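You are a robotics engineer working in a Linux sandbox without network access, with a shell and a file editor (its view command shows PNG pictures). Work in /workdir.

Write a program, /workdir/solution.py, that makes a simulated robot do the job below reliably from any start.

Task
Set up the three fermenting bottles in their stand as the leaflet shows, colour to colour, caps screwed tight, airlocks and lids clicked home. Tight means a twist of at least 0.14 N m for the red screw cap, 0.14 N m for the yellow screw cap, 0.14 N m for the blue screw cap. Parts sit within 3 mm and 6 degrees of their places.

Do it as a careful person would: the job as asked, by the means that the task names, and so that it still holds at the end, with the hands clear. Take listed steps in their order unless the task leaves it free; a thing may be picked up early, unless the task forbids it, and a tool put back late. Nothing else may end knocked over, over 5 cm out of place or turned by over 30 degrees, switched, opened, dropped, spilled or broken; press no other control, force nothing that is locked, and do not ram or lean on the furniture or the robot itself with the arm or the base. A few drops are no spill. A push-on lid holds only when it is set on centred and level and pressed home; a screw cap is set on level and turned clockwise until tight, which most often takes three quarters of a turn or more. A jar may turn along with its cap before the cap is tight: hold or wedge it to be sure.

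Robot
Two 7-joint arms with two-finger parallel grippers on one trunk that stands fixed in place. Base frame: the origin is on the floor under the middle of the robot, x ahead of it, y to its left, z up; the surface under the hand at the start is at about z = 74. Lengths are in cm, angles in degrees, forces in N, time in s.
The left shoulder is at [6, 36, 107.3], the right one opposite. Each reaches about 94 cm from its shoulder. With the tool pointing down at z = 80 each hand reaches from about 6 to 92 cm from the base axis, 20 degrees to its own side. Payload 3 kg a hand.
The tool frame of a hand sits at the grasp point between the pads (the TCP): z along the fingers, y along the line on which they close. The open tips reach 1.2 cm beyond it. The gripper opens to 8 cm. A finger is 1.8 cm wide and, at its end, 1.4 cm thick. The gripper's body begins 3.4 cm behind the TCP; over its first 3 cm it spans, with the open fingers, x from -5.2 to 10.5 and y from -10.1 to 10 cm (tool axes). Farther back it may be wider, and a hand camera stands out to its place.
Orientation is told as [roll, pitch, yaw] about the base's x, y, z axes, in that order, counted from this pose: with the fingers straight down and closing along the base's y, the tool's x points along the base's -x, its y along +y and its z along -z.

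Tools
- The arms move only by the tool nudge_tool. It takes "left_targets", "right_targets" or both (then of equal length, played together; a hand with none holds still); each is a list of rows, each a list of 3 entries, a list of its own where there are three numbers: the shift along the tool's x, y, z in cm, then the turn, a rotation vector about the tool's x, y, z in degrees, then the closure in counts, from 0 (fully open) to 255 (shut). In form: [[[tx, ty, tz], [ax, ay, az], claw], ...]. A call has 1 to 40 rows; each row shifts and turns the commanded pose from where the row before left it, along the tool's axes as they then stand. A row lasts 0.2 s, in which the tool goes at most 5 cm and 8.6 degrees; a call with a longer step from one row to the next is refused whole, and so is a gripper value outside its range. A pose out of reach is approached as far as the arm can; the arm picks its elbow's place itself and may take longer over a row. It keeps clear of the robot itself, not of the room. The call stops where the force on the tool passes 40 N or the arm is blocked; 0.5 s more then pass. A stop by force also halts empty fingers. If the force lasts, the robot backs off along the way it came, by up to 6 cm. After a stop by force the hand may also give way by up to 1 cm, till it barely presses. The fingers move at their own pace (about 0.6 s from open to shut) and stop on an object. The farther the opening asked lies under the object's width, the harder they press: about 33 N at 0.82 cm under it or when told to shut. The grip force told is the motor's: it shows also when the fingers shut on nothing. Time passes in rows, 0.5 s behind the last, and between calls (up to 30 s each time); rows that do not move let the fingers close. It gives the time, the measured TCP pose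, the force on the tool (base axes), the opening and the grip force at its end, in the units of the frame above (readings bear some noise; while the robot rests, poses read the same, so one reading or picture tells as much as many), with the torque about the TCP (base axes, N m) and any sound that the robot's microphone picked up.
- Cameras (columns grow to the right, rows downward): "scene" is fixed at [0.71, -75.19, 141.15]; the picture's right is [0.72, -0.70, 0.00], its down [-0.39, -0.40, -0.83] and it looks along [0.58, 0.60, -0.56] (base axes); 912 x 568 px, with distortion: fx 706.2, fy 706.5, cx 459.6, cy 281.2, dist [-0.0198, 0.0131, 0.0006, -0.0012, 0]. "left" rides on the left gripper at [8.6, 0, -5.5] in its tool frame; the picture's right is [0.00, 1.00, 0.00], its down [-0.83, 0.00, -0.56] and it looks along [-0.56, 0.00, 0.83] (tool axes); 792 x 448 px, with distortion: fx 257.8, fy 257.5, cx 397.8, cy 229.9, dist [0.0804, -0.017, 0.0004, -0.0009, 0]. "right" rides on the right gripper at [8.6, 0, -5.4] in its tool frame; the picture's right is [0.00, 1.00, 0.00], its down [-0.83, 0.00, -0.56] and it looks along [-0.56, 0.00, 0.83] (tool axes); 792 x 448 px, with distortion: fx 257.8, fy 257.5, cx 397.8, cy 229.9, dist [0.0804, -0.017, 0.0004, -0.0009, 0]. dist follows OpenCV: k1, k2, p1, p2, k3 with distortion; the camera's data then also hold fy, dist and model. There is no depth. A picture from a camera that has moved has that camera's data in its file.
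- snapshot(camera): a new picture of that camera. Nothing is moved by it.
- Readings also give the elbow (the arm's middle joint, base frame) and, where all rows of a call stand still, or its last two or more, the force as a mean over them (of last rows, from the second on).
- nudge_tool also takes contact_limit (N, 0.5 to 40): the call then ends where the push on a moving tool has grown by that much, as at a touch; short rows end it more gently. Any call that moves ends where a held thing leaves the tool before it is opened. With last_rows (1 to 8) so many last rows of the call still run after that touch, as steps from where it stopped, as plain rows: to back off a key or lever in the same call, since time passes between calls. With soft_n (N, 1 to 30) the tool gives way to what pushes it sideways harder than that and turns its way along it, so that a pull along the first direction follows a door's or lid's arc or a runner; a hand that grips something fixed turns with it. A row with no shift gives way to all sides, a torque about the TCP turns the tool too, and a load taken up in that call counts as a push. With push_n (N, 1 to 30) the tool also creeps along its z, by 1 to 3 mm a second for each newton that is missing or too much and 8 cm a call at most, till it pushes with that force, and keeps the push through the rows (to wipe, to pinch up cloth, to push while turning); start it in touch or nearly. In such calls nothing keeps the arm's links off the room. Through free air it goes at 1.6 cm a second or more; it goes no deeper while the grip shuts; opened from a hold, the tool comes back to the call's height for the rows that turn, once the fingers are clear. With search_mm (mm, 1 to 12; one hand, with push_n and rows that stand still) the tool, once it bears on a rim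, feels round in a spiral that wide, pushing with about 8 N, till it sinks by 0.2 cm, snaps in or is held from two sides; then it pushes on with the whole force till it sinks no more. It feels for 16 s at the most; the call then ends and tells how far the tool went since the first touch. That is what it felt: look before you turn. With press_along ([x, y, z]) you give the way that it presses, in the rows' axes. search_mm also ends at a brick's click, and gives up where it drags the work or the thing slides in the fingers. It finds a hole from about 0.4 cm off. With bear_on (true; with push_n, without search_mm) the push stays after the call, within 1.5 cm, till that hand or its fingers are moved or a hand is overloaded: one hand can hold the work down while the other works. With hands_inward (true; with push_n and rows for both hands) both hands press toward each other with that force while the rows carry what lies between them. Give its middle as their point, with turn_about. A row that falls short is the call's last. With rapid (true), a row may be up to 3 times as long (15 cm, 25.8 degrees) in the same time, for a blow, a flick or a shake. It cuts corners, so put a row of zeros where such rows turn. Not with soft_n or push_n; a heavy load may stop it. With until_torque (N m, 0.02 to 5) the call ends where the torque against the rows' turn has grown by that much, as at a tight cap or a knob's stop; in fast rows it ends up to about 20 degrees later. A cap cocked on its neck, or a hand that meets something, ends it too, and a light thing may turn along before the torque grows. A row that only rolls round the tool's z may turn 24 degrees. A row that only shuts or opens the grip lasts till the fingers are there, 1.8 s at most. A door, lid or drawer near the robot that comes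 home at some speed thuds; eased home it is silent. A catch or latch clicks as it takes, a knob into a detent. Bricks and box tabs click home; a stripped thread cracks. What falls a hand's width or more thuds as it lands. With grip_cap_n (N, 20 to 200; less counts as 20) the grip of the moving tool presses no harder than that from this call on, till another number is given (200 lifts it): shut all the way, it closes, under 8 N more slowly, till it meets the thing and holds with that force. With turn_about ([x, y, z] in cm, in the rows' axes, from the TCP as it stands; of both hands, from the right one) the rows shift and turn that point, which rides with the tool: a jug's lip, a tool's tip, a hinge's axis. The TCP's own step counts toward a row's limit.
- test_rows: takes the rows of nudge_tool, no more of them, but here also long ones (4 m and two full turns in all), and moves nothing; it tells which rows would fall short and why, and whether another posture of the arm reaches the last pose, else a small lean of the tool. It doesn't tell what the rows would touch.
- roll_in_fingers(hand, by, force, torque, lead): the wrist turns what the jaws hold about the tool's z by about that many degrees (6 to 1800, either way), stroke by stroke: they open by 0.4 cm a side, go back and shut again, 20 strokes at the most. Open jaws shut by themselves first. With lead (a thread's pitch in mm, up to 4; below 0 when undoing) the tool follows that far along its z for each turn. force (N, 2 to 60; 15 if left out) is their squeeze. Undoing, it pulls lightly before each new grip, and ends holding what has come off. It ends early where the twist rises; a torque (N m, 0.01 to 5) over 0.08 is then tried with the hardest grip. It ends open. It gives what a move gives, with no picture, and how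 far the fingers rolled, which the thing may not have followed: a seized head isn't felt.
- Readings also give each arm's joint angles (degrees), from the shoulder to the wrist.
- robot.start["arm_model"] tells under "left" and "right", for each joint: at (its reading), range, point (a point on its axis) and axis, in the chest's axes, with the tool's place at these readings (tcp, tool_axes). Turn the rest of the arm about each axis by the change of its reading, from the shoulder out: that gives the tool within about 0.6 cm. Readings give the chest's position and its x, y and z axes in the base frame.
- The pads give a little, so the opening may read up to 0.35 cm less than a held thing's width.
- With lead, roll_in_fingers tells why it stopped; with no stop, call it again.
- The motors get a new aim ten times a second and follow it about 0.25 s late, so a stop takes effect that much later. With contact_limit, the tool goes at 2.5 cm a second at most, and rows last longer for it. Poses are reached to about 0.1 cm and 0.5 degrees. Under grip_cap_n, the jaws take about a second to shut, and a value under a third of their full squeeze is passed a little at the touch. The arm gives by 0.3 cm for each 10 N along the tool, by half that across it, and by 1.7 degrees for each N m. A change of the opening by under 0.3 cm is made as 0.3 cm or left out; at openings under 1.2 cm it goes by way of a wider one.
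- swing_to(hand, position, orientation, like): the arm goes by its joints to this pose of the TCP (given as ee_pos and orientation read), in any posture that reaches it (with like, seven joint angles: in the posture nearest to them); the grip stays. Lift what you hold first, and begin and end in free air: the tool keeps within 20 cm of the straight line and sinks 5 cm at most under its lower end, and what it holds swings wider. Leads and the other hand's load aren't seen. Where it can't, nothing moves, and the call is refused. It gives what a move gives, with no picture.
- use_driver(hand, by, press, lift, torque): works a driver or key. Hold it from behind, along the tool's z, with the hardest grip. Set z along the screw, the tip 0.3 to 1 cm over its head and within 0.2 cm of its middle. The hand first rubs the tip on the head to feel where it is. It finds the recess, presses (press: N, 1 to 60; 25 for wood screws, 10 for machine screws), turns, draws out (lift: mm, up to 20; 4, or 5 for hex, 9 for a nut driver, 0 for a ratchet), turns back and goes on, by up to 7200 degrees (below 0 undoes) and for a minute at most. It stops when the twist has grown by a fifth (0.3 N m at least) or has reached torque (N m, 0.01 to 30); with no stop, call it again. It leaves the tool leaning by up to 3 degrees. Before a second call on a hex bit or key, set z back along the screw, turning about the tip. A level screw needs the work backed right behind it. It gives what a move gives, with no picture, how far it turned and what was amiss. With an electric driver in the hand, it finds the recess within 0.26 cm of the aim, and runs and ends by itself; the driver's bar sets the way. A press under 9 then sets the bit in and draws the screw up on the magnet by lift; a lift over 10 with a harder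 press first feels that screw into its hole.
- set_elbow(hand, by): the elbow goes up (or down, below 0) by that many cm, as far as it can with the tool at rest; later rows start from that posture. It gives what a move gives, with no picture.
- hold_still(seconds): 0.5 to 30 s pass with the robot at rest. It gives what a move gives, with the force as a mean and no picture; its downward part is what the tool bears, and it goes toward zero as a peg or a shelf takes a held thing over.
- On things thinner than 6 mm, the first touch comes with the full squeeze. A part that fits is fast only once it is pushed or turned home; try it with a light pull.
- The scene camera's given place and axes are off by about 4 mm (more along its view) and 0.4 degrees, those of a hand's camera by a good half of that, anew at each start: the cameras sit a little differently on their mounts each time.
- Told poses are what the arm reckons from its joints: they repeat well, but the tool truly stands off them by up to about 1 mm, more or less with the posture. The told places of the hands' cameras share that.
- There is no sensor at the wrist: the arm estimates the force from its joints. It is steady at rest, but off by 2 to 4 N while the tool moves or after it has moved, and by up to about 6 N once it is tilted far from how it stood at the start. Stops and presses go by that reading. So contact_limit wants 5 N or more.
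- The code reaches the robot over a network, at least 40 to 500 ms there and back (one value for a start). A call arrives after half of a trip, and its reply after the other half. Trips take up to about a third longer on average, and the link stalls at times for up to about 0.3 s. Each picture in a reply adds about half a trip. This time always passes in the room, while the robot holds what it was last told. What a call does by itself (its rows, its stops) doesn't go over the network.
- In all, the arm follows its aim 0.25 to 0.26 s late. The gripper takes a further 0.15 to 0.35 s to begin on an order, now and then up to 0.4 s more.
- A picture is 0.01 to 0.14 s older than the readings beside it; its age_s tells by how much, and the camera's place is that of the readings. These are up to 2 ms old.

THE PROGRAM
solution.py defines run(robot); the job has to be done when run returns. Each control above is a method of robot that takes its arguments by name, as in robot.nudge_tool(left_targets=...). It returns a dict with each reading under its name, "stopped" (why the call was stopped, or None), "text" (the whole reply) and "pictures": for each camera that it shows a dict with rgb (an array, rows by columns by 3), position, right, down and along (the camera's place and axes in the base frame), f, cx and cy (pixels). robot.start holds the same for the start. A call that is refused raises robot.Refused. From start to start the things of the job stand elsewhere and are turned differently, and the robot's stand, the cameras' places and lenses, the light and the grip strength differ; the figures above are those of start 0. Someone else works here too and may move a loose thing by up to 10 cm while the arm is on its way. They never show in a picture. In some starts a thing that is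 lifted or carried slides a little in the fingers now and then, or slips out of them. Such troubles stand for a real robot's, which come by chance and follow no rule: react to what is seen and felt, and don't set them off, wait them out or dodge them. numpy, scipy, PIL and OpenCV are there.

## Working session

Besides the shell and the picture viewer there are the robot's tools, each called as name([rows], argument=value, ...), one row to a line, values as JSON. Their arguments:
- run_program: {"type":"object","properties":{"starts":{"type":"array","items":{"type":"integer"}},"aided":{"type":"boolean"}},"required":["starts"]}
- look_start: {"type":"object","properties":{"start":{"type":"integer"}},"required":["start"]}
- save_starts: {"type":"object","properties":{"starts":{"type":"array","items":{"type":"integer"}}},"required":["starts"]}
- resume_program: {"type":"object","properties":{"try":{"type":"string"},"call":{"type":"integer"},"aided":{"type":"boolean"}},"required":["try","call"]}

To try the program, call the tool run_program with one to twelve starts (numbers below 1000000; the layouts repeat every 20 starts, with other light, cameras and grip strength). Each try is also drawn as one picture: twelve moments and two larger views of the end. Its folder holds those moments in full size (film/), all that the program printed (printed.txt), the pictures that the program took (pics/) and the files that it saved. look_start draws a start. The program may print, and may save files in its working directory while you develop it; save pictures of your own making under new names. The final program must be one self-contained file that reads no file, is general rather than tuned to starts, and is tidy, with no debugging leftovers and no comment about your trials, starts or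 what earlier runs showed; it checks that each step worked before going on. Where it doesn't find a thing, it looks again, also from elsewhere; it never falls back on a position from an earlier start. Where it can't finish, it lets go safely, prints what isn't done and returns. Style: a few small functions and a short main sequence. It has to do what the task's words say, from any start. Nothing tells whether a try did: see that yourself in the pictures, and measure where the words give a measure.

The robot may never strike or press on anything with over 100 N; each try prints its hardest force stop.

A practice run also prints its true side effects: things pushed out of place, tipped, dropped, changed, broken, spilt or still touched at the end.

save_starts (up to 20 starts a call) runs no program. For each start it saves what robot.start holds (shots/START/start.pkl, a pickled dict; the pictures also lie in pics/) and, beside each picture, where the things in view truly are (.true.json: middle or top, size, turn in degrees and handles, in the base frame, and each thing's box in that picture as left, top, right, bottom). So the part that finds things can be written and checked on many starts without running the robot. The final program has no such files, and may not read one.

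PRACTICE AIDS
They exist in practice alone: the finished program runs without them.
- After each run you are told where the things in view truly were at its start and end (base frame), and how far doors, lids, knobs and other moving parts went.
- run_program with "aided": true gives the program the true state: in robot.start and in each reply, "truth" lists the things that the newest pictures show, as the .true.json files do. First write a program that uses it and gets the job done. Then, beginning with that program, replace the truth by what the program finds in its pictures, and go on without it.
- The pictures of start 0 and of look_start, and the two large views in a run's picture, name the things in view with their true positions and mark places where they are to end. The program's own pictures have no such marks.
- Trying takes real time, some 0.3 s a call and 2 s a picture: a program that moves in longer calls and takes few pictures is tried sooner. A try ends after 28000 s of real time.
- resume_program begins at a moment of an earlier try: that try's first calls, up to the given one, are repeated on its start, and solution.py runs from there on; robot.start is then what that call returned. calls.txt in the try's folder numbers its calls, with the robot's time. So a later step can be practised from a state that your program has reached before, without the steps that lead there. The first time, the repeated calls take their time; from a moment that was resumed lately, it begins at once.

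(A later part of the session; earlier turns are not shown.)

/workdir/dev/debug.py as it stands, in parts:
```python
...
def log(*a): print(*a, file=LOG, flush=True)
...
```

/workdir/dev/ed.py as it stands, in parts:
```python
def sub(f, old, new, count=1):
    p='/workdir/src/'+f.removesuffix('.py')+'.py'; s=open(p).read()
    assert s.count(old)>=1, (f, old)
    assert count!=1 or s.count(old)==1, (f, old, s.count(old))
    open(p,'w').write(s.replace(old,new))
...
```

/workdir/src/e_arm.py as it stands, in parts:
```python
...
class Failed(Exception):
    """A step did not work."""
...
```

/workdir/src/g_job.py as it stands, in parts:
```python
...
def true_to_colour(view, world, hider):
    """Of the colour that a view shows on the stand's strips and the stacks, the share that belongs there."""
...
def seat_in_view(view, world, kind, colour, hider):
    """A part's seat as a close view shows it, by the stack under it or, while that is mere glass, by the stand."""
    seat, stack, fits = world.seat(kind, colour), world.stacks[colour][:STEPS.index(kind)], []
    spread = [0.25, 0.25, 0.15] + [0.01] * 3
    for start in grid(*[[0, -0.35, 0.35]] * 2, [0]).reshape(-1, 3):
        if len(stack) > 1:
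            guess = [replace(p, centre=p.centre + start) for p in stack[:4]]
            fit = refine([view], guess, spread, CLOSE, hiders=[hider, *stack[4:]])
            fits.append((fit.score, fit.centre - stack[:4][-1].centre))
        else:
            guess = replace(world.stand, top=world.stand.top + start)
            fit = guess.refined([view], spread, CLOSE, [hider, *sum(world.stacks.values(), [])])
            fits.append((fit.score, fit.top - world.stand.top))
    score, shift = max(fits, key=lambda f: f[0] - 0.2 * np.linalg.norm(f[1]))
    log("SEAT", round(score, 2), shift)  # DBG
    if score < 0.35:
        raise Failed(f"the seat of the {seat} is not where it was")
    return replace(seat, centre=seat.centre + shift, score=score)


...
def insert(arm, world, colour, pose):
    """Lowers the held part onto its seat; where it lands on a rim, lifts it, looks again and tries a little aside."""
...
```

```bash
cd /workdir && cat src/c_fit.py src/d_world.py
```

```text
# ---------------------------------------------------------------- fitting outlines to edges

def circle(centre, axis, radius, spacing=0.3):
    """Points on a circle, and its direction at each."""
    u, v = across(axis)
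    a = np.linspace(0, 2 * np.pi, max(8, int(2 * np.pi * radius / spacing)), endpoint=False)[:, None]
    return centre + radius * (np.cos(a) * u + np.sin(a) * v), np.cos(a) * v - np.sin(a) * u


def line(start, end, spacing=0.3):
    """Points on a line, short of its ends, and its direction at each."""
    shares = np.linspace(0, 1, max(2, int(np.linalg.norm(end - start) / spacing)) + 2)[1:-1, None]
    return start + shares * (end - start), np.tile(unit(end - start), (len(shares), 1))


def visible_edges(view, curves, hiders):
    points, directions = (np.vstack(side) for side in zip(*curves))
    rays = points - view.eye
    clear = cast(hiders, view.eye, unit(rays))[0] > np.linalg.norm(rays, axis=1) - 0.06
    keep = clear & view.shows(points)
    return points[keep], directions[keep]


def part_edges(view, parts, hiders=()):
    """The rims and side outlines of parts that a view shows."""
    curves = []
    for part in parts:
        towards = view.eye - part.centre
        towards -= part.axis * (towards @ part.axis)
        distance, towards = np.linalg.norm(towards), unit(towards)
        for outer, inner, low, high, _ in TUBES[part.kind]:
            ends = [part.centre + h * part.axis for h in (low, high)]
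            curves += [circle(end, part.axis, r) for end in ends for r in (outer, inner) if r]
            if distance > outer:
                lean = outer / distance
                for side in (-1, 1):
                    out = lean * towards + side * np.sqrt(1 - lean ** 2) * np.cross(part.axis, towards)
                    curves.append(line(*(end + (outer + 0.002) * out for end in ends), 0.2))
    return visible_edges(view, curves, [*parts, *hiders])


def nearest_edges(view, pixels, normals, reach):
    """How far along each normal the picture has an edge, and how clear that is (0 to 1)."""
    along = np.arange(-reach - 1, reach + 1.01, 0.5)
    strips = (pixels[:, None] + along[:, None] * normals[:, None]).astype(np.float32)
    profile = cv2.remap(view.rgb, strips, None, cv2.INTER_CUBIC, borderMode=cv2.BORDER_REPLICATE)
    slope = np.linalg.norm(profile[:, 2:] - profile[:, :-2], axis=2)
    before, here, after, along = slope[:, :-2], slope[:, 1:-1], slope[:, 2:], along[2:-2]
    peaks = here * ((here >= before) & (here > after))
    best = np.arange(len(pixels)), np.argmax(np.sqrt(peaks) * np.exp(-0.5 * (along / reach) ** 2), 1)
    between = 0.25 * (before - after) / np.minimum(before - 2 * here + after, -1e-6)
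    return along[best[1]] + np.clip(between[best], -0.5, 0.5), ramp(peaks[best], 0.012, 0.04)


def fit_edges(views, edges, pivot, basis, spread, reaches):
    """Moves a rigid outline onto the pictures' edges.

    spread is how far off it may be: three shifts and three turns about pivot, in the rows of basis, and
    with six more also the camera's fix. Returns the shift, the turn and the share of the outline found.
    """
    pairs = [(v, e) for v, e in zip(views, edges) if len(e[0])]
    spread, first_fix = np.array(spread, float), views[0].camera.fix
    x = np.zeros(len(spread))
    if not pairs:
        return np.zeros(3), np.eye(3), 0.0

    def pixels(x, step=0.0):
        views[0].camera.fix = first_fix + (x[6:] if len(x) > 6 else 0)
        turned = turn(x[3:6] @ basis).T
        return np.vstack([v.project((p + step * d - pivot) @ turned + pivot + x[:3] @ basis) for v, (p, d) in pairs])

    cuts = np.cumsum([len(e[0]) for _, e in pairs])[:-1]
    for reach in reaches:
        start = pixels(x)
        normals = unit(pixels(x, 0.02) - start)[:, ::-1] * [1, -1]
        found = [nearest_edges(v, p, n, reach) for (v, _), p, n in zip(pairs, np.split(start, cuts), np.split(normals, cuts))]
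        miss, clear = np.hstack(found)
        slopes = np.array([((pixels(x + 1e-3 * e) - start) * normals).sum(1) / 1e-3 for e in np.eye(len(x))])
        for _ in range(4):
            weights = 0.25 * clear / (1 + (3 * miss / reach) ** 2)
            change = np.linalg.solve(slopes * weights @ slopes.T + np.diag(spread ** -2), slopes * weights @ miss - x / spread ** 2)
            x, miss = x + change, miss - change @ slopes
    pixels(x)
    return x[:3] @ basis, turn(x[3:6] @ basis), float(np.mean(clear * (abs(miss) < 1)))


def refine(views, parts, spread, reaches=(4, 3, 2, 2), basis=np.eye(3), hiders=()):
    """The last of some rigidly joined parts, after fitting them all to the edges."""
    last = parts[-1]
    edges = [part_edges(v, parts, hiders) for v in views]
    shift, turned, found = fit_edges(views, edges, last.centre, basis, spread, reaches)
    return replace(last, centre=last.centre + shift, axis=turned @ last.axis, score=found)


def way_round(views, part):
    """A loose part or else its reverse: a bottle shows that by its glass, a cup by the rings of shadow in its open end."""
    def facing(view):
        return abs(part.axis @ unit(view.eye - part.centre))

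    ends = [rested(part, part.axis), rested(part, -part.axis)]
    if part.kind == "bottle" and part.lying:
        return max(ends, key=lambda p: refine(views, [replace(p, kind="glass")], [0.1, 0.1] + [1e-3] * 4).score)
    views = [v for v in views if v.shows(part.centre) and facing(v) > 0.4]
    if part.kind not in CUPS or not views:
        return part
    view = max(views, key=lambda v: facing(v) / np.linalg.norm(v.eye - part.centre))
    opened, closed = sorted(ends, key=lambda p: p.axis @ (view.eye - p.centre))
    spokes = circle(np.zeros(3), part.axis, RADIUS[part.kind], 0.15)[0]
    face = part.centre - HALF[part.kind] * opened.axis + np.multiply.outer(np.linspace(0.1, 0.85, 12), spokes)
    rings = np.median(view.sample(view.rgb.max(2), face), 1)
    log("CONTRAST", round(1 - rings.min() / (rings.max() + 1e-6), 2))  # DBG
    if not view.shows(face).all():
        return part
    return opened if rings.min() < 0.79 * rings.max() else closed


@dataclass
class Stand:
    """The middle of the stand's top, and the heading from the red hole to the blue one."""
    top: np.ndarray
    yaw: float
    score: float = 0.0

    def at(self, along, aside=0.0):
        return self.top + np.multiply.outer(along, heading(self.yaw)) + np.multiply.outer(aside, heading(self.yaw + 90))

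    def border(self, along, aside, length, width, lift=0.0):
        corners = self.at(along + length / 2 * np.array([-1, 1, 1, -1]), aside + width / 2 * np.array([-1, -1, 1, 1]))
        return [line(a + lift * UP, b + lift * UP, 0.5) for a, b in zip(corners, np.roll(corners, 1, 0))]

    def block(self, size):
        """Points all through a block of that size under this top."""
        along, aside = grid(*(np.linspace(-s / 2, s / 2, int(s / 0.6) + 1) for s in size[:2])).reshape(-1, 2).T
        return np.vstack([self.at(along, aside) - depth * UP for depth in (0, size[2] / 2)])

    def refined(self, views, spread, reaches, hiders=()):
        curves = self.border(0, 0, *STAND_SIZE[:2])
        for along in HOLE.values():
            curves += [circle(self.at(along), UP, HOLE_RADIUS, 0.5), *self.border(along, STRIP_ASIDE, 6, 1, 0.05)]
        edges = [visible_edges(v, curves, hiders) for v in views]
        shift, turned, found = fit_edges(views, edges, self.top, np.eye(3), spread, reaches)
        return Stand(self.top + shift, self.yaw + azimuth(turned[:, 0]), found)


def find_stand(views):
    """The stand, by its row of red, yellow and blue strips; None where there is none."""
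    def strips(stand):
        spots = {c: stand.at(HOLE[c] + np.linspace(-2.5, 2.5, 9), STRIP_ASIDE)[None] for c in COLOURS}
        return sum(min(v.sample(v.maps[c], spots[c]).mean() for c in COLOURS) for v in views)

    guesses = []
    for view in views:
        reds, blues = ([view.at_height(r, TABLE + STAND_SIZE[2]) for r in view.blobs(c)] for c in ("red", "blue"))
        for red, blue in ((r, b) for r in reds for b in blues if abs(apart(r, b) - 16) < 2):
            yaw = azimuth(blue - red)
            guesses.append(Stand((red + blue) / 2 - STRIP_ASIDE * heading(yaw + 90), yaw))
    fits = [g.refined(views, [2, 2, 1e-3, 1e-3, 1e-3, 5], (6, 5, 4, 3)) for g in sorted(guesses, key=strips)[-5:]]
    return max((f for f in fits if strips(f) > 0.5), key=lambda f: f.score, default=None)


# ---------------------------------------------------------------- what is on the table

CELL = 0.5
FLOOR_PLAN = grid(np.arange(20, 105, CELL), np.arange(-100, 70, CELL), [TABLE])[:, :, 0]
LEAFLET_RISE, LEAFLET_DEPTH, WALL_GAP = 29.5, 10.0, 0.5
RACK_SIZE, RACK_PITCH = np.array([17.5, 4.5, 2.5]), 6.2


def overhead(views, images, height=0.0):
    """The mean of the views' images over the floor plan, at a height above the table."""
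    plan = FLOOR_PLAN + height * UP
    shown = np.array([v.shows(plan) for v in views])
    return (shown * [v.sample(i, plan) for v, i in zip(views, images)]).sum(0) / np.maximum(shown.sum(0), 1)


def backdrop(views, stand):
    """The feet of the leaflet and of the wall (two points each), from where the table gives way to white."""
    white = overhead(views, [v.maps["paper"] for v in views])
    rise = np.roll(white, -1, 0) - np.roll(white, 2, 0)
    xs, ys = FLOOR_PLAN[:, 0, 0], FLOOR_PLAN[0, :, 1]
    middle = np.searchsorted(ys, stand.top[1])
    tracks = xs[:, None] + np.linspace(-0.12, 0.12, 25)[:, None, None] * (ys - ys[middle])
    lines = ndimage.map_coordinates(rise, np.broadcast_arrays((tracks - xs[0]) / CELL, np.arange(len(ys))), order=1)
    right, left = (np.cumsum(half[..., :80] - 0.45, -1) for half in (lines[..., middle::-1], lines[..., middle:]))
    front = peak(np.where(xs > stand.top[0], right.max(-1) + left.max(-1) - 0.5 * xs, -np.inf))
    back = peak(np.where(xs > xs[front[1]] + LEAFLET_DEPTH, lines.sum(-1), -np.inf))
    ends = [middle - right[front].argmax() - 1, middle + left[front].argmax() + 1]
    return [np.array([[track[i], ys[i], TABLE] for i in span])
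            for track, span in ((tracks[front], ends), (tracks[back] + WALL_GAP, [0, -1]))]


def sheet(foot, top, spacing):
    """Points all over a four-sided sheet that is swept from the line foot by the vector top."""
    along, up = (np.linspace(0, 1, int(np.linalg.norm(v) / spacing) + 2) for v in (foot[1] - foot[0], top))
    return (foot[0] + grid(along, up) @ [foot[1] - foot[0], top]).reshape(-1, 3)


def agreement(views, points):
    """How well the views agree on the fine detail at a level array of points (0 to 1)."""
    total, squares, count = 0, 0, 0
    for view in views:
        shown = cv2.erode(view.shows(points).astype(np.float32), np.ones((7, 7)))
        flat = np.log(view.sample(view.rgb, points) + 0.03)
        detail = (flat - cv2.GaussianBlur(flat, (0, 0), 1.5)) * shown[..., None]
        detail /= np.sqrt(cv2.GaussianBlur((detail ** 2).sum(-1), (0, 0), 1.5) + 6e-4)[..., None]
        total, squares, count = total + detail, squares + (detail ** 2).sum(-1), count + shown
    return cv2.GaussianBlur(((total ** 2).sum(-1) - squares) / np.maximum(count * (count - 1), 12), (0, 0), 1.5)


def relief(views):
    """Points on whatever stands on the table: where the views agree better than elsewhere on the same rays."""
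    space = FLOOR_PLAN + np.arange(28)[:, None, None, None] * UP
    scores = np.array([agreement(views, level) for level in space])
    likely = (scores > 0.3) & (scores == scores.max(0))
    points, scores, beaten = space[likely], scores[likely], 0
    for view in views:
        shown, best = view.shows(points), np.zeros(view.rgb.shape[:2])
        columns, rows = view.project(points[shown]).astype(int).T
        np.maximum.at(best, (rows, columns), scores[shown])
        best = cv2.dilate(best, np.ones((3, 3)))
        beaten += np.bincount(np.flatnonzero(shown), best[rows, columns] > scores[shown] + 0.15, len(points))
    points = points[(beaten < 2) & (points[:, 2] > TABLE + 1) & (points[:, 2] < TABLE + 9)]  # higher ones are false matches
    squat = points * [1, 1, 0.25]
    return points[cKDTree(squat).query_ball_point(squat, 1.2, return_length=True) >= 18]


def rack(views, near):
    """Points on the dark rack, which is too plain for relief but has a row of three holes."""
    light = overhead(views, [v.rgb[..., 0] for v in views], RACK_SIZE[2]) + 0.02
    dots = 1 - light / ndimage.minimum_filter(light, footprint=abs(np.hypot(*np.ogrid[-3:4, -3:4]) - 2.7) < 0.6)
    cells = np.argwhere((dots > 0.1) & near(FLOOR_PLAN))
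    pairs = cells[cKDTree(cells).query_pairs(2.1 * RACK_PITCH / CELL, output_type="ndarray")]
    rows = [(np.mean([dots[tuple(c)] for c in (a, b, (a + b) // 2)]), FLOOR_PLAN[tuple(a)], FLOOR_PLAN[tuple(b)])
            for a, b in pairs if np.linalg.norm(a - b) > 1.85 * RACK_PITCH / CELL]
    score, a, b = max(rows, key=lambda row: row[0], default=(0, UP, UP))
    log("RACK", round(score, 2), (a + b) / 2)  # DBG
    return Stand((a + b) / 2 + RACK_SIZE[2] * UP, azimuth(b - a)).block(RACK_SIZE) if score > 0.4 else np.empty((0, 3))


def skin(part):
    """Points all over a part."""
    tubes = [(2.7, 0, -6.3, 1.6, 0), (1.7, 0, 1.6, 6.3, 0)] if part.kind == "bottle" else TUBES[part.kind]
    return np.vstack([circle(part.centre + h * part.axis, part.axis, outer, 0.6)[0]
                      for outer, _, low, high, _ in tubes for h in np.linspace(low, high, int(high - low) + 2)])


def resting_axes(kind, fallen):
    lying = list(heading(np.arange(0, 360, 20.0)))
    if kind == "airlock":
        return lying
    return [UP] + (lying + [-UP] * (kind == "bell")) * (fallen and kind != "ring")


@dataclass
class World:
    """The stand, the loose and the mounted parts, all else that is in the hands' way, and spots on the table."""
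    stand: Stand
    leaflet: np.ndarray = None
    wall: np.ndarray = None
    clutter: np.ndarray = None
    spots: np.ndarray = None
    loose: list = field(default_factory=list)
    stacks: dict = field(default_factory=lambda: {c: [] for c in COLOURS})

    def open_table(self, points):
        """Which points lie where a loose part can: within reach, before the wall, and beside the stand and the leaflet."""
        x, y = points[..., 0], points[..., 1]
        local = (points - self.stand.top) @ heading(self.stand.yaw + np.array([0, 90])).T
        behind = (x > np.interp(y, *self.leaflet.T[1::-1]) - 0.5) & (y > self.leaflet[0, 1]) & (y < self.leaflet[1, 1])
        inside = (x > 20) & (x < self.wall[:, 0].max()) & (y > -88) & (y < 64)
        return inside & ~behind & (abs(local) > STAND_SIZE[:2] / 2).any(-1)

    def wanted(self):
        """The kinds and colours of the parts that are not mounted yet."""
        return [(k, "white" if k == "bell" else c) for c in COLOURS for k in STEPS[len(self.stacks[c]):]]

    def find_parts(self, views, fallen=False):
        """Gives each wanted part the place that suits it best, one part to a place."""
        wanted = self.wanted()
        offers = [p for k, c in sorted(set(wanted)) for p in candidates(views, k, c, resting_axes(k, fallen), self.open_table)]
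        offers = [replace(way_round(views, p) if p.lying else p, tumbled=fallen) for p in offers]
        offers += [replace(p, score=p.score + 0.25 * (p.score > 0.55)) for p in (confirm(views, known) for known in self.loose)]
        self.loose = []
        for part in sorted(offers, key=lambda p: 0.004 * max(0, apart(p.centre, self.stand.top) - 50) - p.score):
            free = all(apart(painted_middle(part), painted_middle(p)) > 0.8 * (RADIUS[part.kind] + RADIUS[p.kind]) for p in self.loose)
            if part.score > 0.6 and free and (part.kind, part.colour) in wanted:
                wanted.remove((part.kind, part.colour))
                self.loose.append(part)

    def find_clutter(self, views):
        tops = relief(views)
        tops = tops[self.open_table(tops)]
        known = cKDTree(np.vstack([self.stand.block(STAND_SIZE), *map(skin, self.loose)])[:, :2])
        tops = tops[known.query(tops[:, :2])[0] > 2]
        columns = [tops[tops[:, 2] - d > TABLE] - d * UP for d in np.arange(0, 9, 1.5)]
        self.clutter = np.vstack([*columns, rack(views, self.open_table)])

    def follow_stand(self, views):
        """Should the stand have been moved, moves what is mounted along with it."""
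        stand, holes = find_stand(views), np.array([HOLE[c] for c in COLOURS])
        log("STAND", stand, self.stand)  # DBG
        if stand and stand.score > 0.5 and apart(stand.at(holes), self.stand.at(holes)).max() > 0.6:
            self.stand = stand
            for colour, place in zip(COLOURS, stand.at(holes)):
                self.centre_stack(colour, place)

    def centre_stack(self, colour, place):
        for part in self.stacks[colour]:
            part.centre = np.append(place[:2], part.centre[2])

    def find_spots(self):
        """Places between the parts, which are sure to be on the table."""
        places = np.array([p.centre[:2] for p in self.loose] + [self.stand.top[:2]])
        middles = np.unique(4 * np.round((places + places[:, None]).reshape(-1, 2) / 8), axis=0)
        spots = np.insert(middles, 2, TABLE, axis=1)
        self.spots = spots[self.open_table(spots) & (spots[:, 0] > places[:, 0].min() + 3)]

    def obstacles(self, without=()):
        parts = [p for p in self.loose + sum(self.stacks.values(), []) if p not in without]
        slant, back = np.array([LEAFLET_DEPTH, 0, LEAFLET_RISE]), np.array([LEAFLET_DEPTH + 6, 0, 0])
        room = [sheet(self.leaflet, slant, 0.8), sheet(self.leaflet, back, 1.0), sheet(self.wall, 60 * UP, 1.0)]
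        points = np.vstack([*room, self.clutter, self.stand.block(STAND_SIZE), *map(skin, parts)])
        return cKDTree(points, leafsize=32, compact_nodes=False, balanced_tree=False)

    def seat(self, kind, colour):
        """Where a part belongs: on the axis of what is mounted already."""
        stack = self.stacks[colour]
        x, y, _ = stack[-1].centre if stack else self.stand.at(HOLE[colour])
        return Part(kind, "white" if kind == "bell" else colour, np.array([x, y, TABLE + SEAT[kind]]), UP)

    def loose_for(self, seat):
        return [p for p in self.loose if str(p) == str(seat)]

    def stack_for(self, part):
        """The colour of the stack that a part is meant for."""
        return part.colour if part.colour in COLOURS else min(COLOURS, key=lambda c: len(self.stacks[c]))

    def ahead(self, kind):
        """The world as it will be once all parts of this kind are mounted, but with those still lying about too."""
        step = STEPS.index(kind)
        stacks = {c: [self.seat(k, c) for k in STEPS[:step + 1]] for c in COLOURS}
        return replace(self, stacks=stacks, loose=[p for p in self.loose if p.kind in STEPS[step:]])
```

```bash
cd /workdir && cat src/e_arm.py src/f_plan.py; cat dev/mock.py
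```

```text
# ---------------------------------------------------------------- moving

# A pose is [x, y, z, roll, pitch, yaw] of the TCP; its yaw counts on past a half turn, as the wrist does.

FAST, SLOW, CREEP = (4.5, 8.0), (1.2, 5.0), (0.4, 3.0)  # cm and degrees to a row
GIVE = 0.04  # cm that the tool falls behind its aim for each N that it presses
# The links; the wrist lies FLANGE behind the TCP and CRANK aside, and the forearm has a KINK (radians).
UPPER_ARM, FOREARM, KINK, FLANGE, CRANK = 32.7, 39.3, 0.21, 20.7, 8.8
# Balls that fill the forearm: from the wrist, along the forearm and along the wrist's hinge.
LIMB, LIMB_RADIUS = np.array([(0, 0), (0, 7), (0, -7), (-9, 7), (-9, -7), (-18, 3), (-18, -3)]), 5.5


class Failed(Exception):
    """A step did not work."""


def frame(poses):
    """The tool's axes at poses, as columns."""
    turned = Rotation.from_euler("xyz", poses[..., 3:].reshape(-1, 3), degrees=True).as_matrix()
    return (turned * [-1, 1, -1]).reshape(*poses.shape[:-1], 3, 3)


def raised(poses, height):
    return poses + np.multiply.outer(height, [0, 0, 1, 0, 0, 0])


def spun(poses, clockwise):
    return poses - np.multiply.outer(clockwise, [0, 0, 0, 0, 0, 1])


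def trail(poses, step, swing):
    """Poses from the first through all the others, at most step cm and swing degrees apart."""
    way = [poses[0]]
    for start, end in zip(poses, poses[1:]):
        count = max(np.linalg.norm((end - start).reshape(2, 3), axis=1) / [step, swing])
        way.extend(np.linspace(start, end, int(count) + 2)[1:])
    return np.array(way)


def carried(poses, points):
    """Where points of the tool frame are at poses."""
    return poses[..., None, :3] + points @ np.swapaxes(frame(poses), -1, -2)


def in_tool(pose, part):
    return replace(part, centre=(part.centre - pose[:3]) @ frame(pose), axis=part.axis @ frame(pose))


def in_room(pose, part):
    return replace(part, centre=pose[:3] + frame(pose) @ part.centre, axis=frame(pose) @ part.axis)


def endwise(held):
    return abs(held.axis[1]) > 0.7


def span(held):
    """The opening at which the fingers hold a part."""
    return 2 * HALF[held.kind] if endwise(held) else WIDTH[held.kind]


class Arm:
    """One arm with its gripper and camera.

    aim is the commanded pose, held the part in the fingers (in the tool frame), shunned the poses that went wrong.
    """

    def __init__(self, robot, side):
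        self.robot, self.side, self.sign = robot, side, 1 if side == "left" else -1
        self.shoulder = np.add(robot.start["chest position"], robot.start["arm_model"][side]["point"][0])
        self.camera = Camera(robot.start["pictures"][side])
        self.reply, self.claw, self.held, self.heard = robot.start, 0, None, ""
        self.aim, self.home, self.shunned = self.pose, self.read("joint angles").tolist(), []

    def read(self, name):
        return np.array(self.reply[f"{self.side}_{name}"], float)

    @property
    def pose(self):
        pose = np.append(self.read("ee_pos") + self.camera.offset, self.read("orientation"))
        return self.wound(pose, self.sign * (self.read("joint angles")[6] + 45))

    @property
    def crept(self):
        """How far the upper arm has turned about itself."""
        return abs(self.read("joint angles")[2])

    def rows(self, poses, pace):
        way = trail([self.aim, *poses], *pace)
        back = np.swapaxes(frame(way[:-1]), 1, 2)
        shifts = (back @ np.diff(way[:, :3], axis=0)[..., None])[..., 0]
        turns = Rotation.from_matrix(back @ frame(way[1:])).as_rotvec(degrees=True)
        return [[s, t, self.claw] for s, t in zip(shifts.tolist(), turns.tolist())]

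    def can_follow(self, poses):
        answer = self.robot.test_rows(**{f"{self.side}_targets": self.rows(poses, (25, 28))})
        note_test(self, poses, answer)  # DBG
        return f"{self.side} hand would fall short" not in answer

    def move(self, pose, pace=SLOW, **options):
        """Sends the tool straight toward a pose; tells whether it was stopped on the way."""
        rows = self.rows([pose], pace)
        while rows:
            self.reply = self.robot.nudge_tool(**{f"{self.side}_targets": rows[:40]}, **options)
            self.heard += self.reply.get("heard", "")
            rows = [] if self.reply["stopped"] else rows[40:]
        self.aim = self.pose if self.reply["stopped"] else pose
        show(self, pose, options)  # DBG
        if self.held and self.read("opening") < span(self.held) - 0.6:
            part, self.held = self.held, None
            raise Failed(f"the {part} slipped out of the fingers")
        return bool(self.reply["stopped"])

    def go(self, *poses, pace=SLOW):
        """Moves through free air, where the tool shows how far off the reckoned aim is."""
        for pose in poses:
            if abs(pose - self.aim).max() > 0.2:
                stopped, miss = self.move(pose, pace), self.pose - pose
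                if stopped or np.linalg.norm(miss[:3]) > 1.5:
                    self.aim = self.pose
                    self.shunned.append(pose)
                    raise Failed(f"the {self.side} arm did not get where it was sent")
                self.aim = pose + miss * (1 if abs(miss).max() > 2 or abs(miss[:3]).max() > 0.2 else 0.3)

    def swing(self, pose):
        """Goes to a pose by the joints, into the posture that the arm began in."""
        try:
            self.reply = self.robot.swing_to(hand=self.side, position=(pose[:3] - self.camera.offset).tolist(),
                                             orientation=pose[3:].tolist(), like=self.home)
        except self.robot.Refused as refusal:
            raise Failed(f"the {self.side} arm cannot swing back") from refusal
        self.aim = self.pose
        show(self, pose, {"wing": 1})  # DBG

    def lower(self, pose, pushes=1):
        """Moves down to a pose, or until the tool rests on something after so many pushes; returns how far it stayed above."""
        for _ in range(pushes):
            before = self.pose[2]
            if not self.move(pose, CREEP, contact_limit=6):
                break
            self.aim = raised(pose, self.pose[2] - pose[2])
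            if before - self.pose[2] < 0.1:
                break
        return self.pose[2] - pose[2]

    def press(self, force, clockwise=0.0):
        """Sets the aim deeper or higher so that the tool bears down with about that force."""
        deeper = np.clip(GIVE * (force - self.read("wrist_force")[2]), -0.3, 0.6)
        if self.move(spun(raised(self.aim, -deeper), clockwise), (0.2, 8)):
            raise Failed(f"the {self.side} hand pressed too hard")

    def grip(self, width):
        self.claw = int(255 * (1 - min(width, 8) / 8))
        self.move(self.aim)

    def release(self, width):
        """Takes the push off, then opens the fingers."""
        if np.linalg.norm((self.pose - self.aim)[:3]) > 0.15:
            self.move(self.pose)
        self.held = None
        self.grip(width)

    def look(self):
        picture = self.robot.snapshot(camera=self.side)["pictures"][self.side]
        fingers = hand_balls(self.read("opening"))[:10]
        fingers[:, :3] = carried(self.pose, fingers[:, :3])
        keep(self, picture, fingers)  # DBG
        return View(picture, self.camera, fingers)

    def balls(self):
        """Balls that fill the hand and what it holds."""
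        hand, held = hand_balls(self.read("opening")), self.held
        if held is None:
            return hand
        radius, half = RADIUS[held.kind], HALF[held.kind]
        heights = np.linspace(-1, 1, int(2 * half / radius) + 1) * max(half - 0.7 * radius, 0)
        return np.vstack([hand, [[*(held.centre + h * held.axis), radius] for h in heights]])

    def posture(self, poses):
        """How the arm stands at poses with its elbow up: the wrist's place and the forearm's direction."""
        fingers = frame(poses)[..., 2]
        flange = poses[..., :3] - FLANGE * fingers - self.shoulder
        forearm = flange * [1, 1, 0] - 30 * UP
        for _ in range(4):
            wrist = flange - CRANK * square_to(fingers, forearm)
            reach = np.linalg.norm(wrist, axis=-1, keepdims=True)
            corner = np.arccos(np.clip((reach ** 2 + FOREARM ** 2 - UPPER_ARM ** 2) / (2 * FOREARM * reach), -1, 1))
            slope = corner + KINK - np.arcsin(wrist[..., 2:] / reach)
            forearm = np.cos(slope) * unit(wrist * [1, 1, 0]) - np.sin(slope) * UP
        return wrist + self.shoulder, forearm

    def twist(self, poses):
        """How far the last joint stands from the middle of its range."""
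        back = -np.einsum("...i,...ij", self.posture(poses)[1], frame(poses))
        rough = poses[..., 5] - azimuth(poses[..., :3] - self.shoulder)
        return rough + wrapped(azimuth(back) - rough) + 45 * self.sign

    def wound(self, poses, twist=0):
        """The same poses, with their yaws counted so that the last joint stands nearest to that twist."""
        return spun(poses, 360 * np.round((self.twist(poses) - twist) / 360))

    def strain(self, poses):
        """A cost that rises toward the ends of the arm's reach and of the wrist's joints, and near shunned poses."""
        (wrist, forearm), fingers = self.posture(poses), frame(poses)[..., 2]
        reach, bend = np.linalg.norm(wrist - self.shoulder, axis=-1), angle(forearm, fingers)
        roll = angle(square_to(forearm, fingers), square_to(forearm, -UP))
        margins = np.array([(72 - reach) / 1.2, (reach - 20) / 3, (142 - roll) / 8, (bend - 16) / 7,
                            (156 - abs(self.twist(poses))) / 10, (42 + self.sign * poses[..., 1]) / 6])
        again = sum((abs(poses - pose) < [5, 5, 20, 9, 9, 35]).all(-1) for pose in self.shunned)
        return 4 * np.exp(-margins.clip(-9)).sum(0) + 1.5 * again

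    def clearance(self, obstacles, poses, balls):
        """For each pose, how near the forearm and the balls of the tool frame come to anything."""
        wrist, forearm = self.posture(poses)
        limb = wrist[..., None, :] + LIMB @ np.stack([forearm, unit(np.cross(forearm, frame(poses)[..., 2]))], -2)
        points = np.concatenate([carried(poses, balls[:, :3]), limb], -2)
        gaps = obstacles.query(points, eps=0.2, distance_upper_bound=10)[0]
        gaps[..., 10:HAND] = np.minimum(gaps, points[..., 2] - TABLE)[..., 10:HAND]
        hand, forearm = gaps[..., :len(balls)] - balls[:, 3], gaps[..., len(balls):] - LIMB_RADIUS
        return np.minimum(hand.min(-1), forearm.min(-1) / 2)  # the elbow wanders, so the forearm needs more room


# ---------------------------------------------------------------- planning

# Where a part is held: how far up its axis, and how far beyond the TCP that point lies.
HOLD = {"bottle": (5.0, 0), "ring": (0.15, 0.8), "cap": (-0.1, 0.5), "airlock": (0.7, 0), "bell": (1.05, 0.6), "lid": (0.05, 0.5)}
PLAY, ROOMY = 1.2, 2.3  # how much wider than a part the fingers open, on the table and at the stand
HOVER = 6.0
EASY, AWKWARD, TOO_DEAR = 2.0, 3.5, 9.0
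YAWS, PITCHES = np.arange(0, 360, 10.0), (-36, -26, -20, -12, 0, 12, 20, 28, 36, 46)
TILTS = (-32, 54)  # the steepest pitches near the table, from one to the other of which a part is turned over
DRAG = 6.0


def ranked(arm, obstacles, poses, opening):
    """(cost, pose) for coming down on each of the poses with the fingers at that opening, the cheapest first."""
    poses = arm.wound(poses)
    costs = arm.strain(poses) + 0.002 * abs(arm.twist(poses)) + 0.012 * abs(poses[:, 4])
    poses, costs = poses[costs < TOO_DEAR], costs[costs < TOO_DEAR]
    if len(poses):
        descents = raised(poses[:, None], np.linspace(0, HOVER, 3))
        costs += 6 * np.exp(-arm.clearance(obstacles, descents, hand_balls(opening)).min(1) / 0.6)
    return [(costs[i], poses[i]) for i in costs.argsort() if costs[i] < TOO_DEAR]


def posed(pitch, yaws):
    return grid([0.0], [0], [0], [0], [pitch], yaws).reshape(-1, 6)


def off_the_table(poses):
    """Poses of one pitch, raised as far as the finger tips need it or, at the steepest pitches, the hand's body."""
    pitch = poses[0, 4]
    lowest = 2.3 if pitch in TILTS else 0.2 + 1.2 * np.cos(np.radians(pitch)) + 0.9 * abs(np.sin(np.radians(pitch)))
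    return raised(poses, np.maximum(TABLE + lowest - poses[:, 2], 0))


def grasps(part, pitch, yaws):
    """Poses at which the fingers hold a part."""
    poses = posed(pitch, yaws)
    height, depth = (0, 0) if endwise(in_tool(poses[0], part)) or part.inverted else HOLD[part.kind]
    poses[:, :3] = part.centre + height * part.axis - depth * frame(poses)[..., 2]
    return off_the_table(poses)


def ways_to_grasp(arms, world, part):
    """(cost, arm, ranked grasps) for each way in which the part can sit in the fingers, the cheapest first."""
    obstacles, found = world.obstacles([part]), []
    sides = range(0, 360, 180 if part.kind == "bottle" else 90)
    for yaws in [[azimuth(part.axis) + side] for side in sides] if part.lying else [YAWS]:
        for poses in (grasps(part, pitch, yaws) for pitch in (TILTS if part.inverted else PITCHES)):
            held = in_tool(poses[0], part)
            found += [(picks[0][0] + endwise(held), arm, picks) for arm in arms
                      if (picks := ranked(arm, obstacles, poses, span(held) + PLAY))]
    return sorted(found, key=lambda way: way[0])


def upright_pitch(held):
    return np.degrees(np.arctan2(held.axis[0], -held.axis[2]))


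def settings(held, centre, pitch, yaws):
    """Poses that bring a held part's middle to a place."""
    poses = posed(pitch, yaws)
    poses[:, :3] = centre - frame(poses) @ held.centre
    return poses


def ways_to_seat(arm, obstacles, held, seat):
    """Ranked poses that set the held part on its seat; dearer where the hand hides the seat from the camera."""
    pitch = upright_pitch(held)
    if endwise(held) or abs(pitch) > 80:
        return []
    puts = ranked(arm, obstacles, settings(held, seat.centre, pitch, YAWS), span(held) + ROOMY)
    return [(cost + AWKWARD * (pitch > 55), pose) for cost, pose in puts]


def plans(arms, world, part, colour):
    """(cost, arm, ranked grasps, ranked poses on the seat) for mounting a part in one go, the cheapest first."""
    obstacles, seat, found = world.obstacles(world.stacks[colour]), world.seat(part.kind, colour), []
    for cost, arm, picks in ways_to_grasp(arms, world, part):
        if len(found) < 6 and (puts := ways_to_seat(arm, obstacles, in_tool(picks[0][1], part), seat)):
            found.append((cost + puts[0][0], arm, picks, puts))
    return sorted(found, key=lambda plan: plan[0])


def cheapest(options):
    return options[0][0] if options else TOO_DEAR


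def resting_pitch(held):
    """The pitch at which the held part can be put on the table: upright where that is possible."""
    pitch = 0.0 if endwise(held) else upright_pitch(held)
    if not endwise(held) and (abs(pitch) > 55 or held.kind == "airlock"):
        pitch -= np.copysign(90, pitch)
    return np.clip(pitch, *TILTS) if held.kind in ("cap", "bell", "lid") else pitch


def settled(part):
    """A part that is let go on the table, once it has come to rest."""
    return rested(part, heading(azimuth(part.axis)) if part.lying else UP * np.sign(part.axis[2]))


def ways_to_put_aside(arms, arm, world):
    """Ranked poses that put the held part on free table, from where it is easy to mount."""
    held, pitch, obstacles, found = arm.held, resting_pitch(arm.held), world.obstacles(), []
    later, part, colour = world.ahead(held.kind), settled(in_room(posed(pitch, [0])[0], held)), world.stack_for(held)
    room = obstacles.query(world.spots + 2 * UP)[0].clip(max=8) - 0.03 * apart(world.spots, world.stand.top)
    choices = np.array([off_the_table(settings(held, np.append(s[:2], part.centre[2]), pitch, YAWS[::3])) for s in world.spots])
    for poses in choices[np.argsort(np.median(arm.strain(arm.wound(choices)), 1) - room)[:12]]:
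        for cost, pose in ranked(arm, obstacles, poses, span(held) + PLAY)[:8 if part.lying else 1]:
            found.append((cost + cheapest(plans(arms, later, settled(in_room(pose, held)), colour)), pose))
        found.sort(key=lambda way: way[0])
        if cheapest(found) < EASY:
            break
    return found


def ways_to_drag(arms, world, part):
    """(cost, arm, pose, shift) for dragging a part into the open with the finger tips behind it, or else on top of it."""
    rest, body, found = replace(world, loose=[p for p in world.loose if p is not part]), skin(part), []
    obstacles, others, fixed = world.obstacles(), rest.obstacles(), world.obstacles(world.loose)
    poses, middle = np.vstack([posed(p, YAWS) for p in PITCHES]), painted_middle(part)
    for way in heading(YAWS[::2]):
        moved = replace(part, centre=part.centre + DRAG * way)
        if fixed.query([body + s * way for s in (3, DRAG)])[0].min() < 0.5 or apart(world.spots, moved.centre).min() > 5:
            continue
        afterwards = cheapest(ways_to_grasp(arms, rest, moved))
        behind = middle + way * (min((body - middle) @ way) - 1.6) + 2.5 * UP
        on_top = np.append((middle - 0.4 * RADIUS[part.kind] * way)[:2], body[:, 2].max() + 1.9)
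        for extra, place in ((0, behind), (AWKWARD, on_top)):
            poses[:, :3], shift = place, np.append(way * (DRAG + 1), [0, 0, 0])
            found += [(cost + extra + afterwards, arm, pose, shift) for arm in arms for cost, pose in ranked(arm, obstacles, poses, 0)[:9]
                      if arm.clearance(others, pose + np.outer([0.5, 1], shift), hand_balls(0)).min() > 0.2]
    return sorted(found, key=lambda way: way[0])


def longest_stroke(arm, world, cap):
    """The longest clockwise turn that the hand can make on a cap: its degrees and its first pose."""
    free = ranked(arm, world.obstacles(world.stacks[cap.colour]), grasps(cap, 0, YAWS), WIDTH["cap"] + ROOMY)
    poses = sorted((pose for cost, pose in free if cost < EASY), key=lambda pose: pose[5])
    runs = np.split(np.reshape(poses, (-1, 6)), np.flatnonzero(np.diff([pose[5] for pose in poses]) > 11) + 1)
    run = max(runs, key=len)
    return (run[-1, 5] - run[0, 5], run[-1]) if len(run) else (0, None)


def routes(arm, obstacles, goal):
    """Ways to a pose, up, across and down, perhaps drawn back on the way and tilting at another yaw; the safest first."""
    ways, balls = [], arm.balls()
    for height, farthest in grid([99, 104, 109], [100, 70, 60, 50, 40]).reshape(-1, 2):
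        ends = np.array([arm.aim, goal])
        ends[:, 0], ends[:, 2] = ends[:, 0].clip(max=farthest), ends[:, 2].clip(min=height)
        ways.append([*ends, goal])
        for yaw in np.add.outer(ends[:, 5], [-45, 0, 45]).ravel() if np.ptp(ends[:, 4]) > 40 else []:
            corners = np.linspace(*ends, 4)
            corners[1:3, 4], corners[1:3, 5] = ends[:, 4], yaw
            ways.append([*corners, goal])

    def cost(way):
        poses = trail([arm.aim, *way], 2.5, 12)
        return 6 * np.exp(-arm.clearance(obstacles, poses, balls) / 1.2).sum() + arm.strain(poses).max() + 0.02 * len(poses)

    return sorted(ways, key=cost)


def reachable(arm, world, choices):
    """The cheapest of the ranked poses that the arm confirms it can come down on, or None."""
    obstacles = world.obstacles()
    for _, pose in choices[:1] + choices[1:12:2]:
        if any(arm.can_follow([*way, pose]) for way in routes(arm, obstacles, raised(pose, HOVER))[:7:6]):
            return pose


# dry run of the job logic: ideal kinematics, perception patched
import os,sys,pickle,time
os.makedirs('/tmp/mock',exist_ok=True); os.chdir('/tmp/mock')
exec(''.join(open('/workdir/src/'+f).read() for f in sorted(os.listdir('/workdir/src')) if f.endswith('.py'))+open('/workdir/dev/debug.py').read())
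class Mock:
    Refused=RuntimeError
    def __init__(s,l):
        s.start=pickle.load(open(f'/workdir/shots/{l}/start.pkl','rb')); s.t=0; s.calls=0; s.pics=0; s.tests=0
        s.p={a:np.array(s.start[a+'_ee_pos'],float) for a in('left','right')}
        s.R={a:frame(np.array([0,0,0,*s.start[a+'_orientation']],float)) for a in s.p}
        s.w={a:8.0 for a in s.p}; s.j={a:s.start[a+'_joint angles'][6] for a in s.p}; s.yaw={a:0.0 for a in s.p}
    def reply(s):
        r=dict(stopped=None,time_s=round(s.t,1))
        for a,arm in zip(s.p,ARMS):
            e=Rotation.from_matrix(s.R[a]*[-1,1,-1]).as_euler('xyz',degrees=True)
            r.update({a+'_ee_pos':s.p[a].copy(),a+'_orientation':e,a+'_opening':s.w[a],a+'_wrist_force':[0,0,26 if STATE.get('stroke') else 0],a+'_ft_torque':[0,0,STATE.get('tz',0)],
              a+'_joint angles':[0]*6+[arm.twist(np.array([*s.p[a],*e[:2],e[2]+360*round((s.yaw[a]-e[2])/360)]))*arm.sign-45]})
        return r
    def nudge_tool(s,left_targets=None,right_targets=None,contact_limit=None):
        a='left' if left_targets else 'right'; rows=left_targets or right_targets; assert len(rows)<=40; s.calls+=1
        for t,r,c in rows:
            assert np.linalg.norm(t)<=5 and np.linalg.norm(r)<=8.6,(t,r); assert 0<=c<=255
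            s.p[a]=s.p[a]+s.R[a]@t; s.R[a]=s.R[a]@turn(r); s.t+=0.2
            y=Rotation.from_matrix(s.R[a]*[-1,1,-1]).as_euler('xyz',degrees=True)[2]; s.yaw[a]+=(y-s.yaw[a]+180)%360-180
            s.w[a]=STATE['width'] if c==255 else 8*(1-c/255)
        s.t+=0.8
        r=s.reply()
        if contact_limit: r['heard']='snap'
        return r
    def test_rows(s,**k): s.tests+=1; assert len(list(k.values())[0])<=40; return {}
    def snapshot(s,camera): s.pics+=1; return dict(pictures={camera:s.start['pictures'][camera]})
ARMS=[]
def survey(arms):
    ARMS[:]=arms
    d=pickle.load(open(f'/tmp/v{L}.pkl','rb')); w=World(Stand(*d['stand']),d['leaflet'],d['wall'])
    w.loose=[Part(*p) for p in d['loose']]; w.find_spots()
    global relief
    relief=lambda v:d['tops'][d['tops'][:,2]<83]
    global rack; rack=lambda *a:d.get('rack',np.empty((0,3)))
    w.find_clutter(None)
    for arm in arms: arm.go(raised(arm.aim, 110 - arm.aim[2]), rest_pose(arm), pace=FAST)
    return w
_match,_refine,_pick,_stroke,_mount,_if=match,refine,pick,stroke,mount,in_fingers
REAL='real' in sys.argv
def match(view,part,slack):
    if REAL: _match(view,part,slack)
    return replace(part,score=1.0)
def refine(views,parts,*a,**k):
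    if REAL: _refine(views,parts,*a,**k)
    return replace(parts[-1],score=1.0)
if not REAL: Stand.refined=lambda s,*a,**k:replace(s,score=1.0)
def pick(arm,world,part,grasp): STATE['width']=span(in_tool(grasp,part)); return _pick(arm,world,part,grasp)
def stroke(arm,start,length):
    STATE['width']=3.6; STATE['stroke']=1; r=_stroke(arm,start,length); STATE['tz']=STATE.get('tz',0)+0.1; STATE['stroke']=0; OUT.append(f'[{length:.0f}]') if length<170 else 0; return r
def tour(*a): return []
World.follow_stand=lambda *a:None
World.find_parts=lambda *a,**k:None
_log=log
def log(*a):
    _log(*a)
    if a[0]=='SHIFT': OUT.append(f'SHIFT {a[1]} {a[2][:2].round()} p{a[4][4]:.0f} {a[5]:.1f};')
    if a[0]=='FETCH' and a[5]>2.8: OUT.append(f'{a[1]} {a[2][:2].round()} p{a[4][4]:.0f} {a[5]};')
    if a[0]=='FAILED': OUT.append(f'FAILED {a[1]};')
_print=print
def print(*a,**k):
    if 'file' in k or 'is down' not in a[0] and 'again' not in a[0]: _print(*a,**k)
for L in [int(a) for a in sys.argv[1:] if a.isdigit()]:
    OUT=[]; m=Mock(L); t0=time.process_time(); KEPT.clear(); run(m)
    _print(L,'time',round(m.t),'calls',m.calls,'tests',m.tests,'pics',m.pics,'cpu',round(time.process_time()-t0),' '.join(OUT),flush=True)
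```

```bash
cd /workdir && export OMP_NUM_THREADS=1 && python - <<'E'
import sys; sys.path.insert(0,'dev')
from ed import sub
sub('g_job.py','    if score < 0.35:\n        raise Failed(f"the seat','    log("COLOUR", round(true_to_colour(view, world, hider), 2))  # DBG\n    if score < 0.35 or true_to_colour(view, world, hider) < 0.5:\n        raise Failed(f"the seat') if False else None
E
cat dev/ed.py; cat dev/build.py
```

```text
def sub(f, old, new, count=1):
    p='/workdir/src/'+f.removesuffix('.py')+'.py'; s=open(p).read()
    assert s.count(old)>=1, (f, old)
    assert count!=1 or s.count(old)==1, (f, old, s.count(old))
    open(p,'w').write(s.replace(old,new))
def between(f, a, b, new):
    p='/workdir/src/'+f.removesuffix('.py')+'.py'; s=open(p).read()
    i=s.index(a); j=s.index(b,i+1) if b else len(s)
    open(p,'w').write(s[:i]+new+s[j:])
import sys,os
text=''.join(open('/workdir/src/'+f).read() for f in sorted(os.listdir('/workdir/src')) if f.endswith('.py'))
if 'final' in sys.argv: text=''.join(l for l in text.splitlines(True) if not l.rstrip().endswith('# DBG'))
else: text+=open('/workdir/dev/debug.py').read()
for a in sys.argv[1:]:
    if a.endswith('.py'): text+='\n'+open(a).read()
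open('/workdir/solution.py','w').write(text); compile(text,'s','exec'); print(len(text.splitlines()),'lines')
```

```bash
cd /workdir && export OMP_NUM_THREADS=1 && python - <<'E'
import sys; sys.path.insert(0,'dev')
from ed import sub
sub('g_job.py','''    log("SEAT", round(score, 2), shift)  # DBG
    if score < 0.35:
''','''    log("SEAT", round(score, 2), shift, round(true_to_colour(view, world, hider), 2))  # DBG
    if score < 0.35 or true_to_colour(view, world, hider) < 0.5:
''')
E
sed -i 's/^def tour(\*a): return \[\]/def tour(*a): return []\ntrue_to_colour=lambda *a:1.0/' dev/mock.py
python dev/build.py && time python dev/mock.py 0 13; cat dev/n15.py
```

```text
1548 lines
the yellow cap is tight (0.20 N m)
the red cap is tight (0.20 N m)
the blue cap is tight (0.20 N m)
0 time 1086 calls 459 tests 117 pics 63 cpu 44 SHIFT yellow ring [87. 23.] p46 2.7; SHIFT yellow airlock [ 57. -32.] p20 0.5; SHIFT red airlock [ 60. -55.] p12 0.3; blue airlock [ 85. -45.] p20 3.47;
the yellow cap is tight (0.20 N m)
the red cap is tight (0.20 N m)
the blue cap is tight (0.20 N m)
13 time 1027 calls 440 tests 109 pics 62 cpu 40 blue cap [76. 22.] p46 3.2; SHIFT red airlock [ 58. -43.] p46 6.2; SHIFT blue airlock [ 72. -33.] p-12 1.5;
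import pickle,numpy as np
np.set_printoptions(precision=2,suppress=True,linewidth=200)
R={}
for j in (0,1):
    for k,v in pickle.load(open(f'/tmp/R{j}.pkl','rb')).items(): R.setdefault(k,[]).extend(v)
for k,v in R.items():
    A=np.array([x[0] for x in v]); o=A[:,0].argsort()[:3]
    print(k,len(v),'right',np.percentile(A[:,0],[0,5,50]),'8 off',np.nanpercentile(A[:,1:3],[50,95,100]),'4 off',np.nanpercentile(A[:,3:],[50,95,100]),[v[i][1:] for i in o])
real	1m24.687s
user	1m23.710s
sys	0m0.694s
```

```bash
cd /workdir && cat dev/debug.py | head -90; cat dev/f.sh
```

```text
import pickle, time
np.set_printoptions(precision=2, suppress=True, linewidth=250)
LOG = open('log.txt', 'w'); KEPT = []; STATE = dict(truth=[], tag=None, time=0)
NAMES = {'bottle': 'brew bottle', 'ring': 'neck ring', 'cap': 'screw cap', 'airlock': 'airlock', 'lid': 'vented lid'}
def log(*a): print(*a, file=LOG, flush=True)
class Spy:
    def __init__(s, robot): s.robot = robot; s.start = robot.start; s.Refused = robot.Refused; s.n = 0
    def __getattr__(s, name):
        def call(**k):
            r = getattr(s.robot, name)(**k); s.n += 1; STATE['n'] = s.n
            if 'truth' in r: STATE['truth'] = r['truth']
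            STATE['time'] = r.get('time_s', STATE['time']); return r
        return call
def true_of(part):
    name = 'airlock bell' if part.kind == 'bell' else f'{part.colour} {NAMES[part.kind]}'
    T = [t for t in STATE['truth'] if t['name'] == name]
    return min(T, key=lambda t: np.linalg.norm(t['centre'] - part.centre), default=None)
def err(part):
    t = true_of(part)
    return '?' if t is None else f"true-est {t['centre'] - part.centre} tilt {t['tilt']} yaw {t['yaw']}"
def show(arm, pose, options):
    r = arm.reply
    extra = {k: v for k, v in r.items() if not k.startswith(('left', 'right', 'chest', 'stop')) and k not in ('text', 'truth', 'pictures', 'time_s')}
    log(f"   #{STATE['n']} {r['time_s']} {arm.side[0]}", arm.pose, 'miss', (arm.pose - pose)[:3], 'F', arm.read('wrist_force'), 'w', arm.read('opening'), ''.join(k[0] for k in options), 'J', arm.read('joint angles').round().astype(int), (r['stopped'] or '')[:150], extra or '', err(in_room(arm.pose, arm.held)) if arm.held else '')
def keep(arm, picture, fingers):
    KEPT.append(dict(lens={k: v for k, v in picture.items() if k != 'rgb'}, side=arm.side, fix=arm.camera.fix.copy(), offset=arm.camera.offset.copy(), white=arm.camera.white, fingers=fingers, pose=arm.pose, n=STATE['n'], held=arm.held and dict(vars(arm.held)), tag=STATE['tag'], truth=STATE['truth']))
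    STATE['tag'] = None
    log('   picture', len(KEPT) - 1)
def note_fit(tag, part, fine):
    KEPT[-1]['tag'] = (tag, dict(vars(part)))
    log('FIT', part, 'moved', fine.centre - part.centre, 'score', round(fine.score, 2), 'axis', part.axis, fine.axis, err(fine))
def note_held(tag, arm, seat=None):
    STATE['tag'] = (tag, seat and dict(vars(seat)))
    log(tag.upper(), arm.held or '', err(in_room(arm.pose, arm.held)) if arm.held else '', ('seat ' + err(seat)) if seat else '')
def note_turn(arm, cap, turned=0):
    c, b = true_of(cap), true_of(replace(cap, kind='bottle'))
    log('TURN', cap.colour, turned, 'z', arm.pose[2].round(2), 'F', arm.read('wrist_force'), 'tz', arm.read('ft_torque')[2], *((b['yaw'], (c['yaw'] - b['yaw']) % 360, c['centre'], c['tilt']) if c and b else ()))
def note_loose(world):
    log('LOOSE', [(str(p), p.centre.round(1).tolist(), p.lying, round(p.score, 2)) for p in world.loose])
def note_world(arms, world, seen):
    log('WORLD', world.stand, [round(s.score, 2) for s in seen], [(a.camera.fix, a.camera.offset) for a in arms], world.leaflet.ravel(), world.wall[:, 0], len(world.loose), 'cpu', time.process_time())
    note_loose(world)
    STATE['world'] = dict(stand=(world.stand.top, world.stand.yaw), leaflet=world.leaflet, wall=world.wall, clutter=world.clutter, loose=[(p.kind, p.colour, p.centre, p.axis) for p in world.loose], cams={a.side: (a.camera.fix, a.camera.offset) for a in arms})
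def dump():
    log('END', STATE['time'], 'cpu', time.process_time())
    pickle.dump(dict(kept=KEPT, world=STATE.get('world')), open('data.pkl', 'wb'))

def note_test(arm, poses, answer):
    if f"{arm.side} hand would fall short" in answer: log("   test", arm.side, poses[-1], str(answer[f"{arm.side} hand would fall short"])[:130])
#!/bin/bash
# f.sh RUN PATTERN before after
grep -n -B${3:-12} -A${4:-2} -E "$2" /workdir/runs/$1*/log.txt | sed -E 's/ +/ /g; s/np\.[A-Za-z0-9_]+//g' | cut -c1-${5:-210}
```

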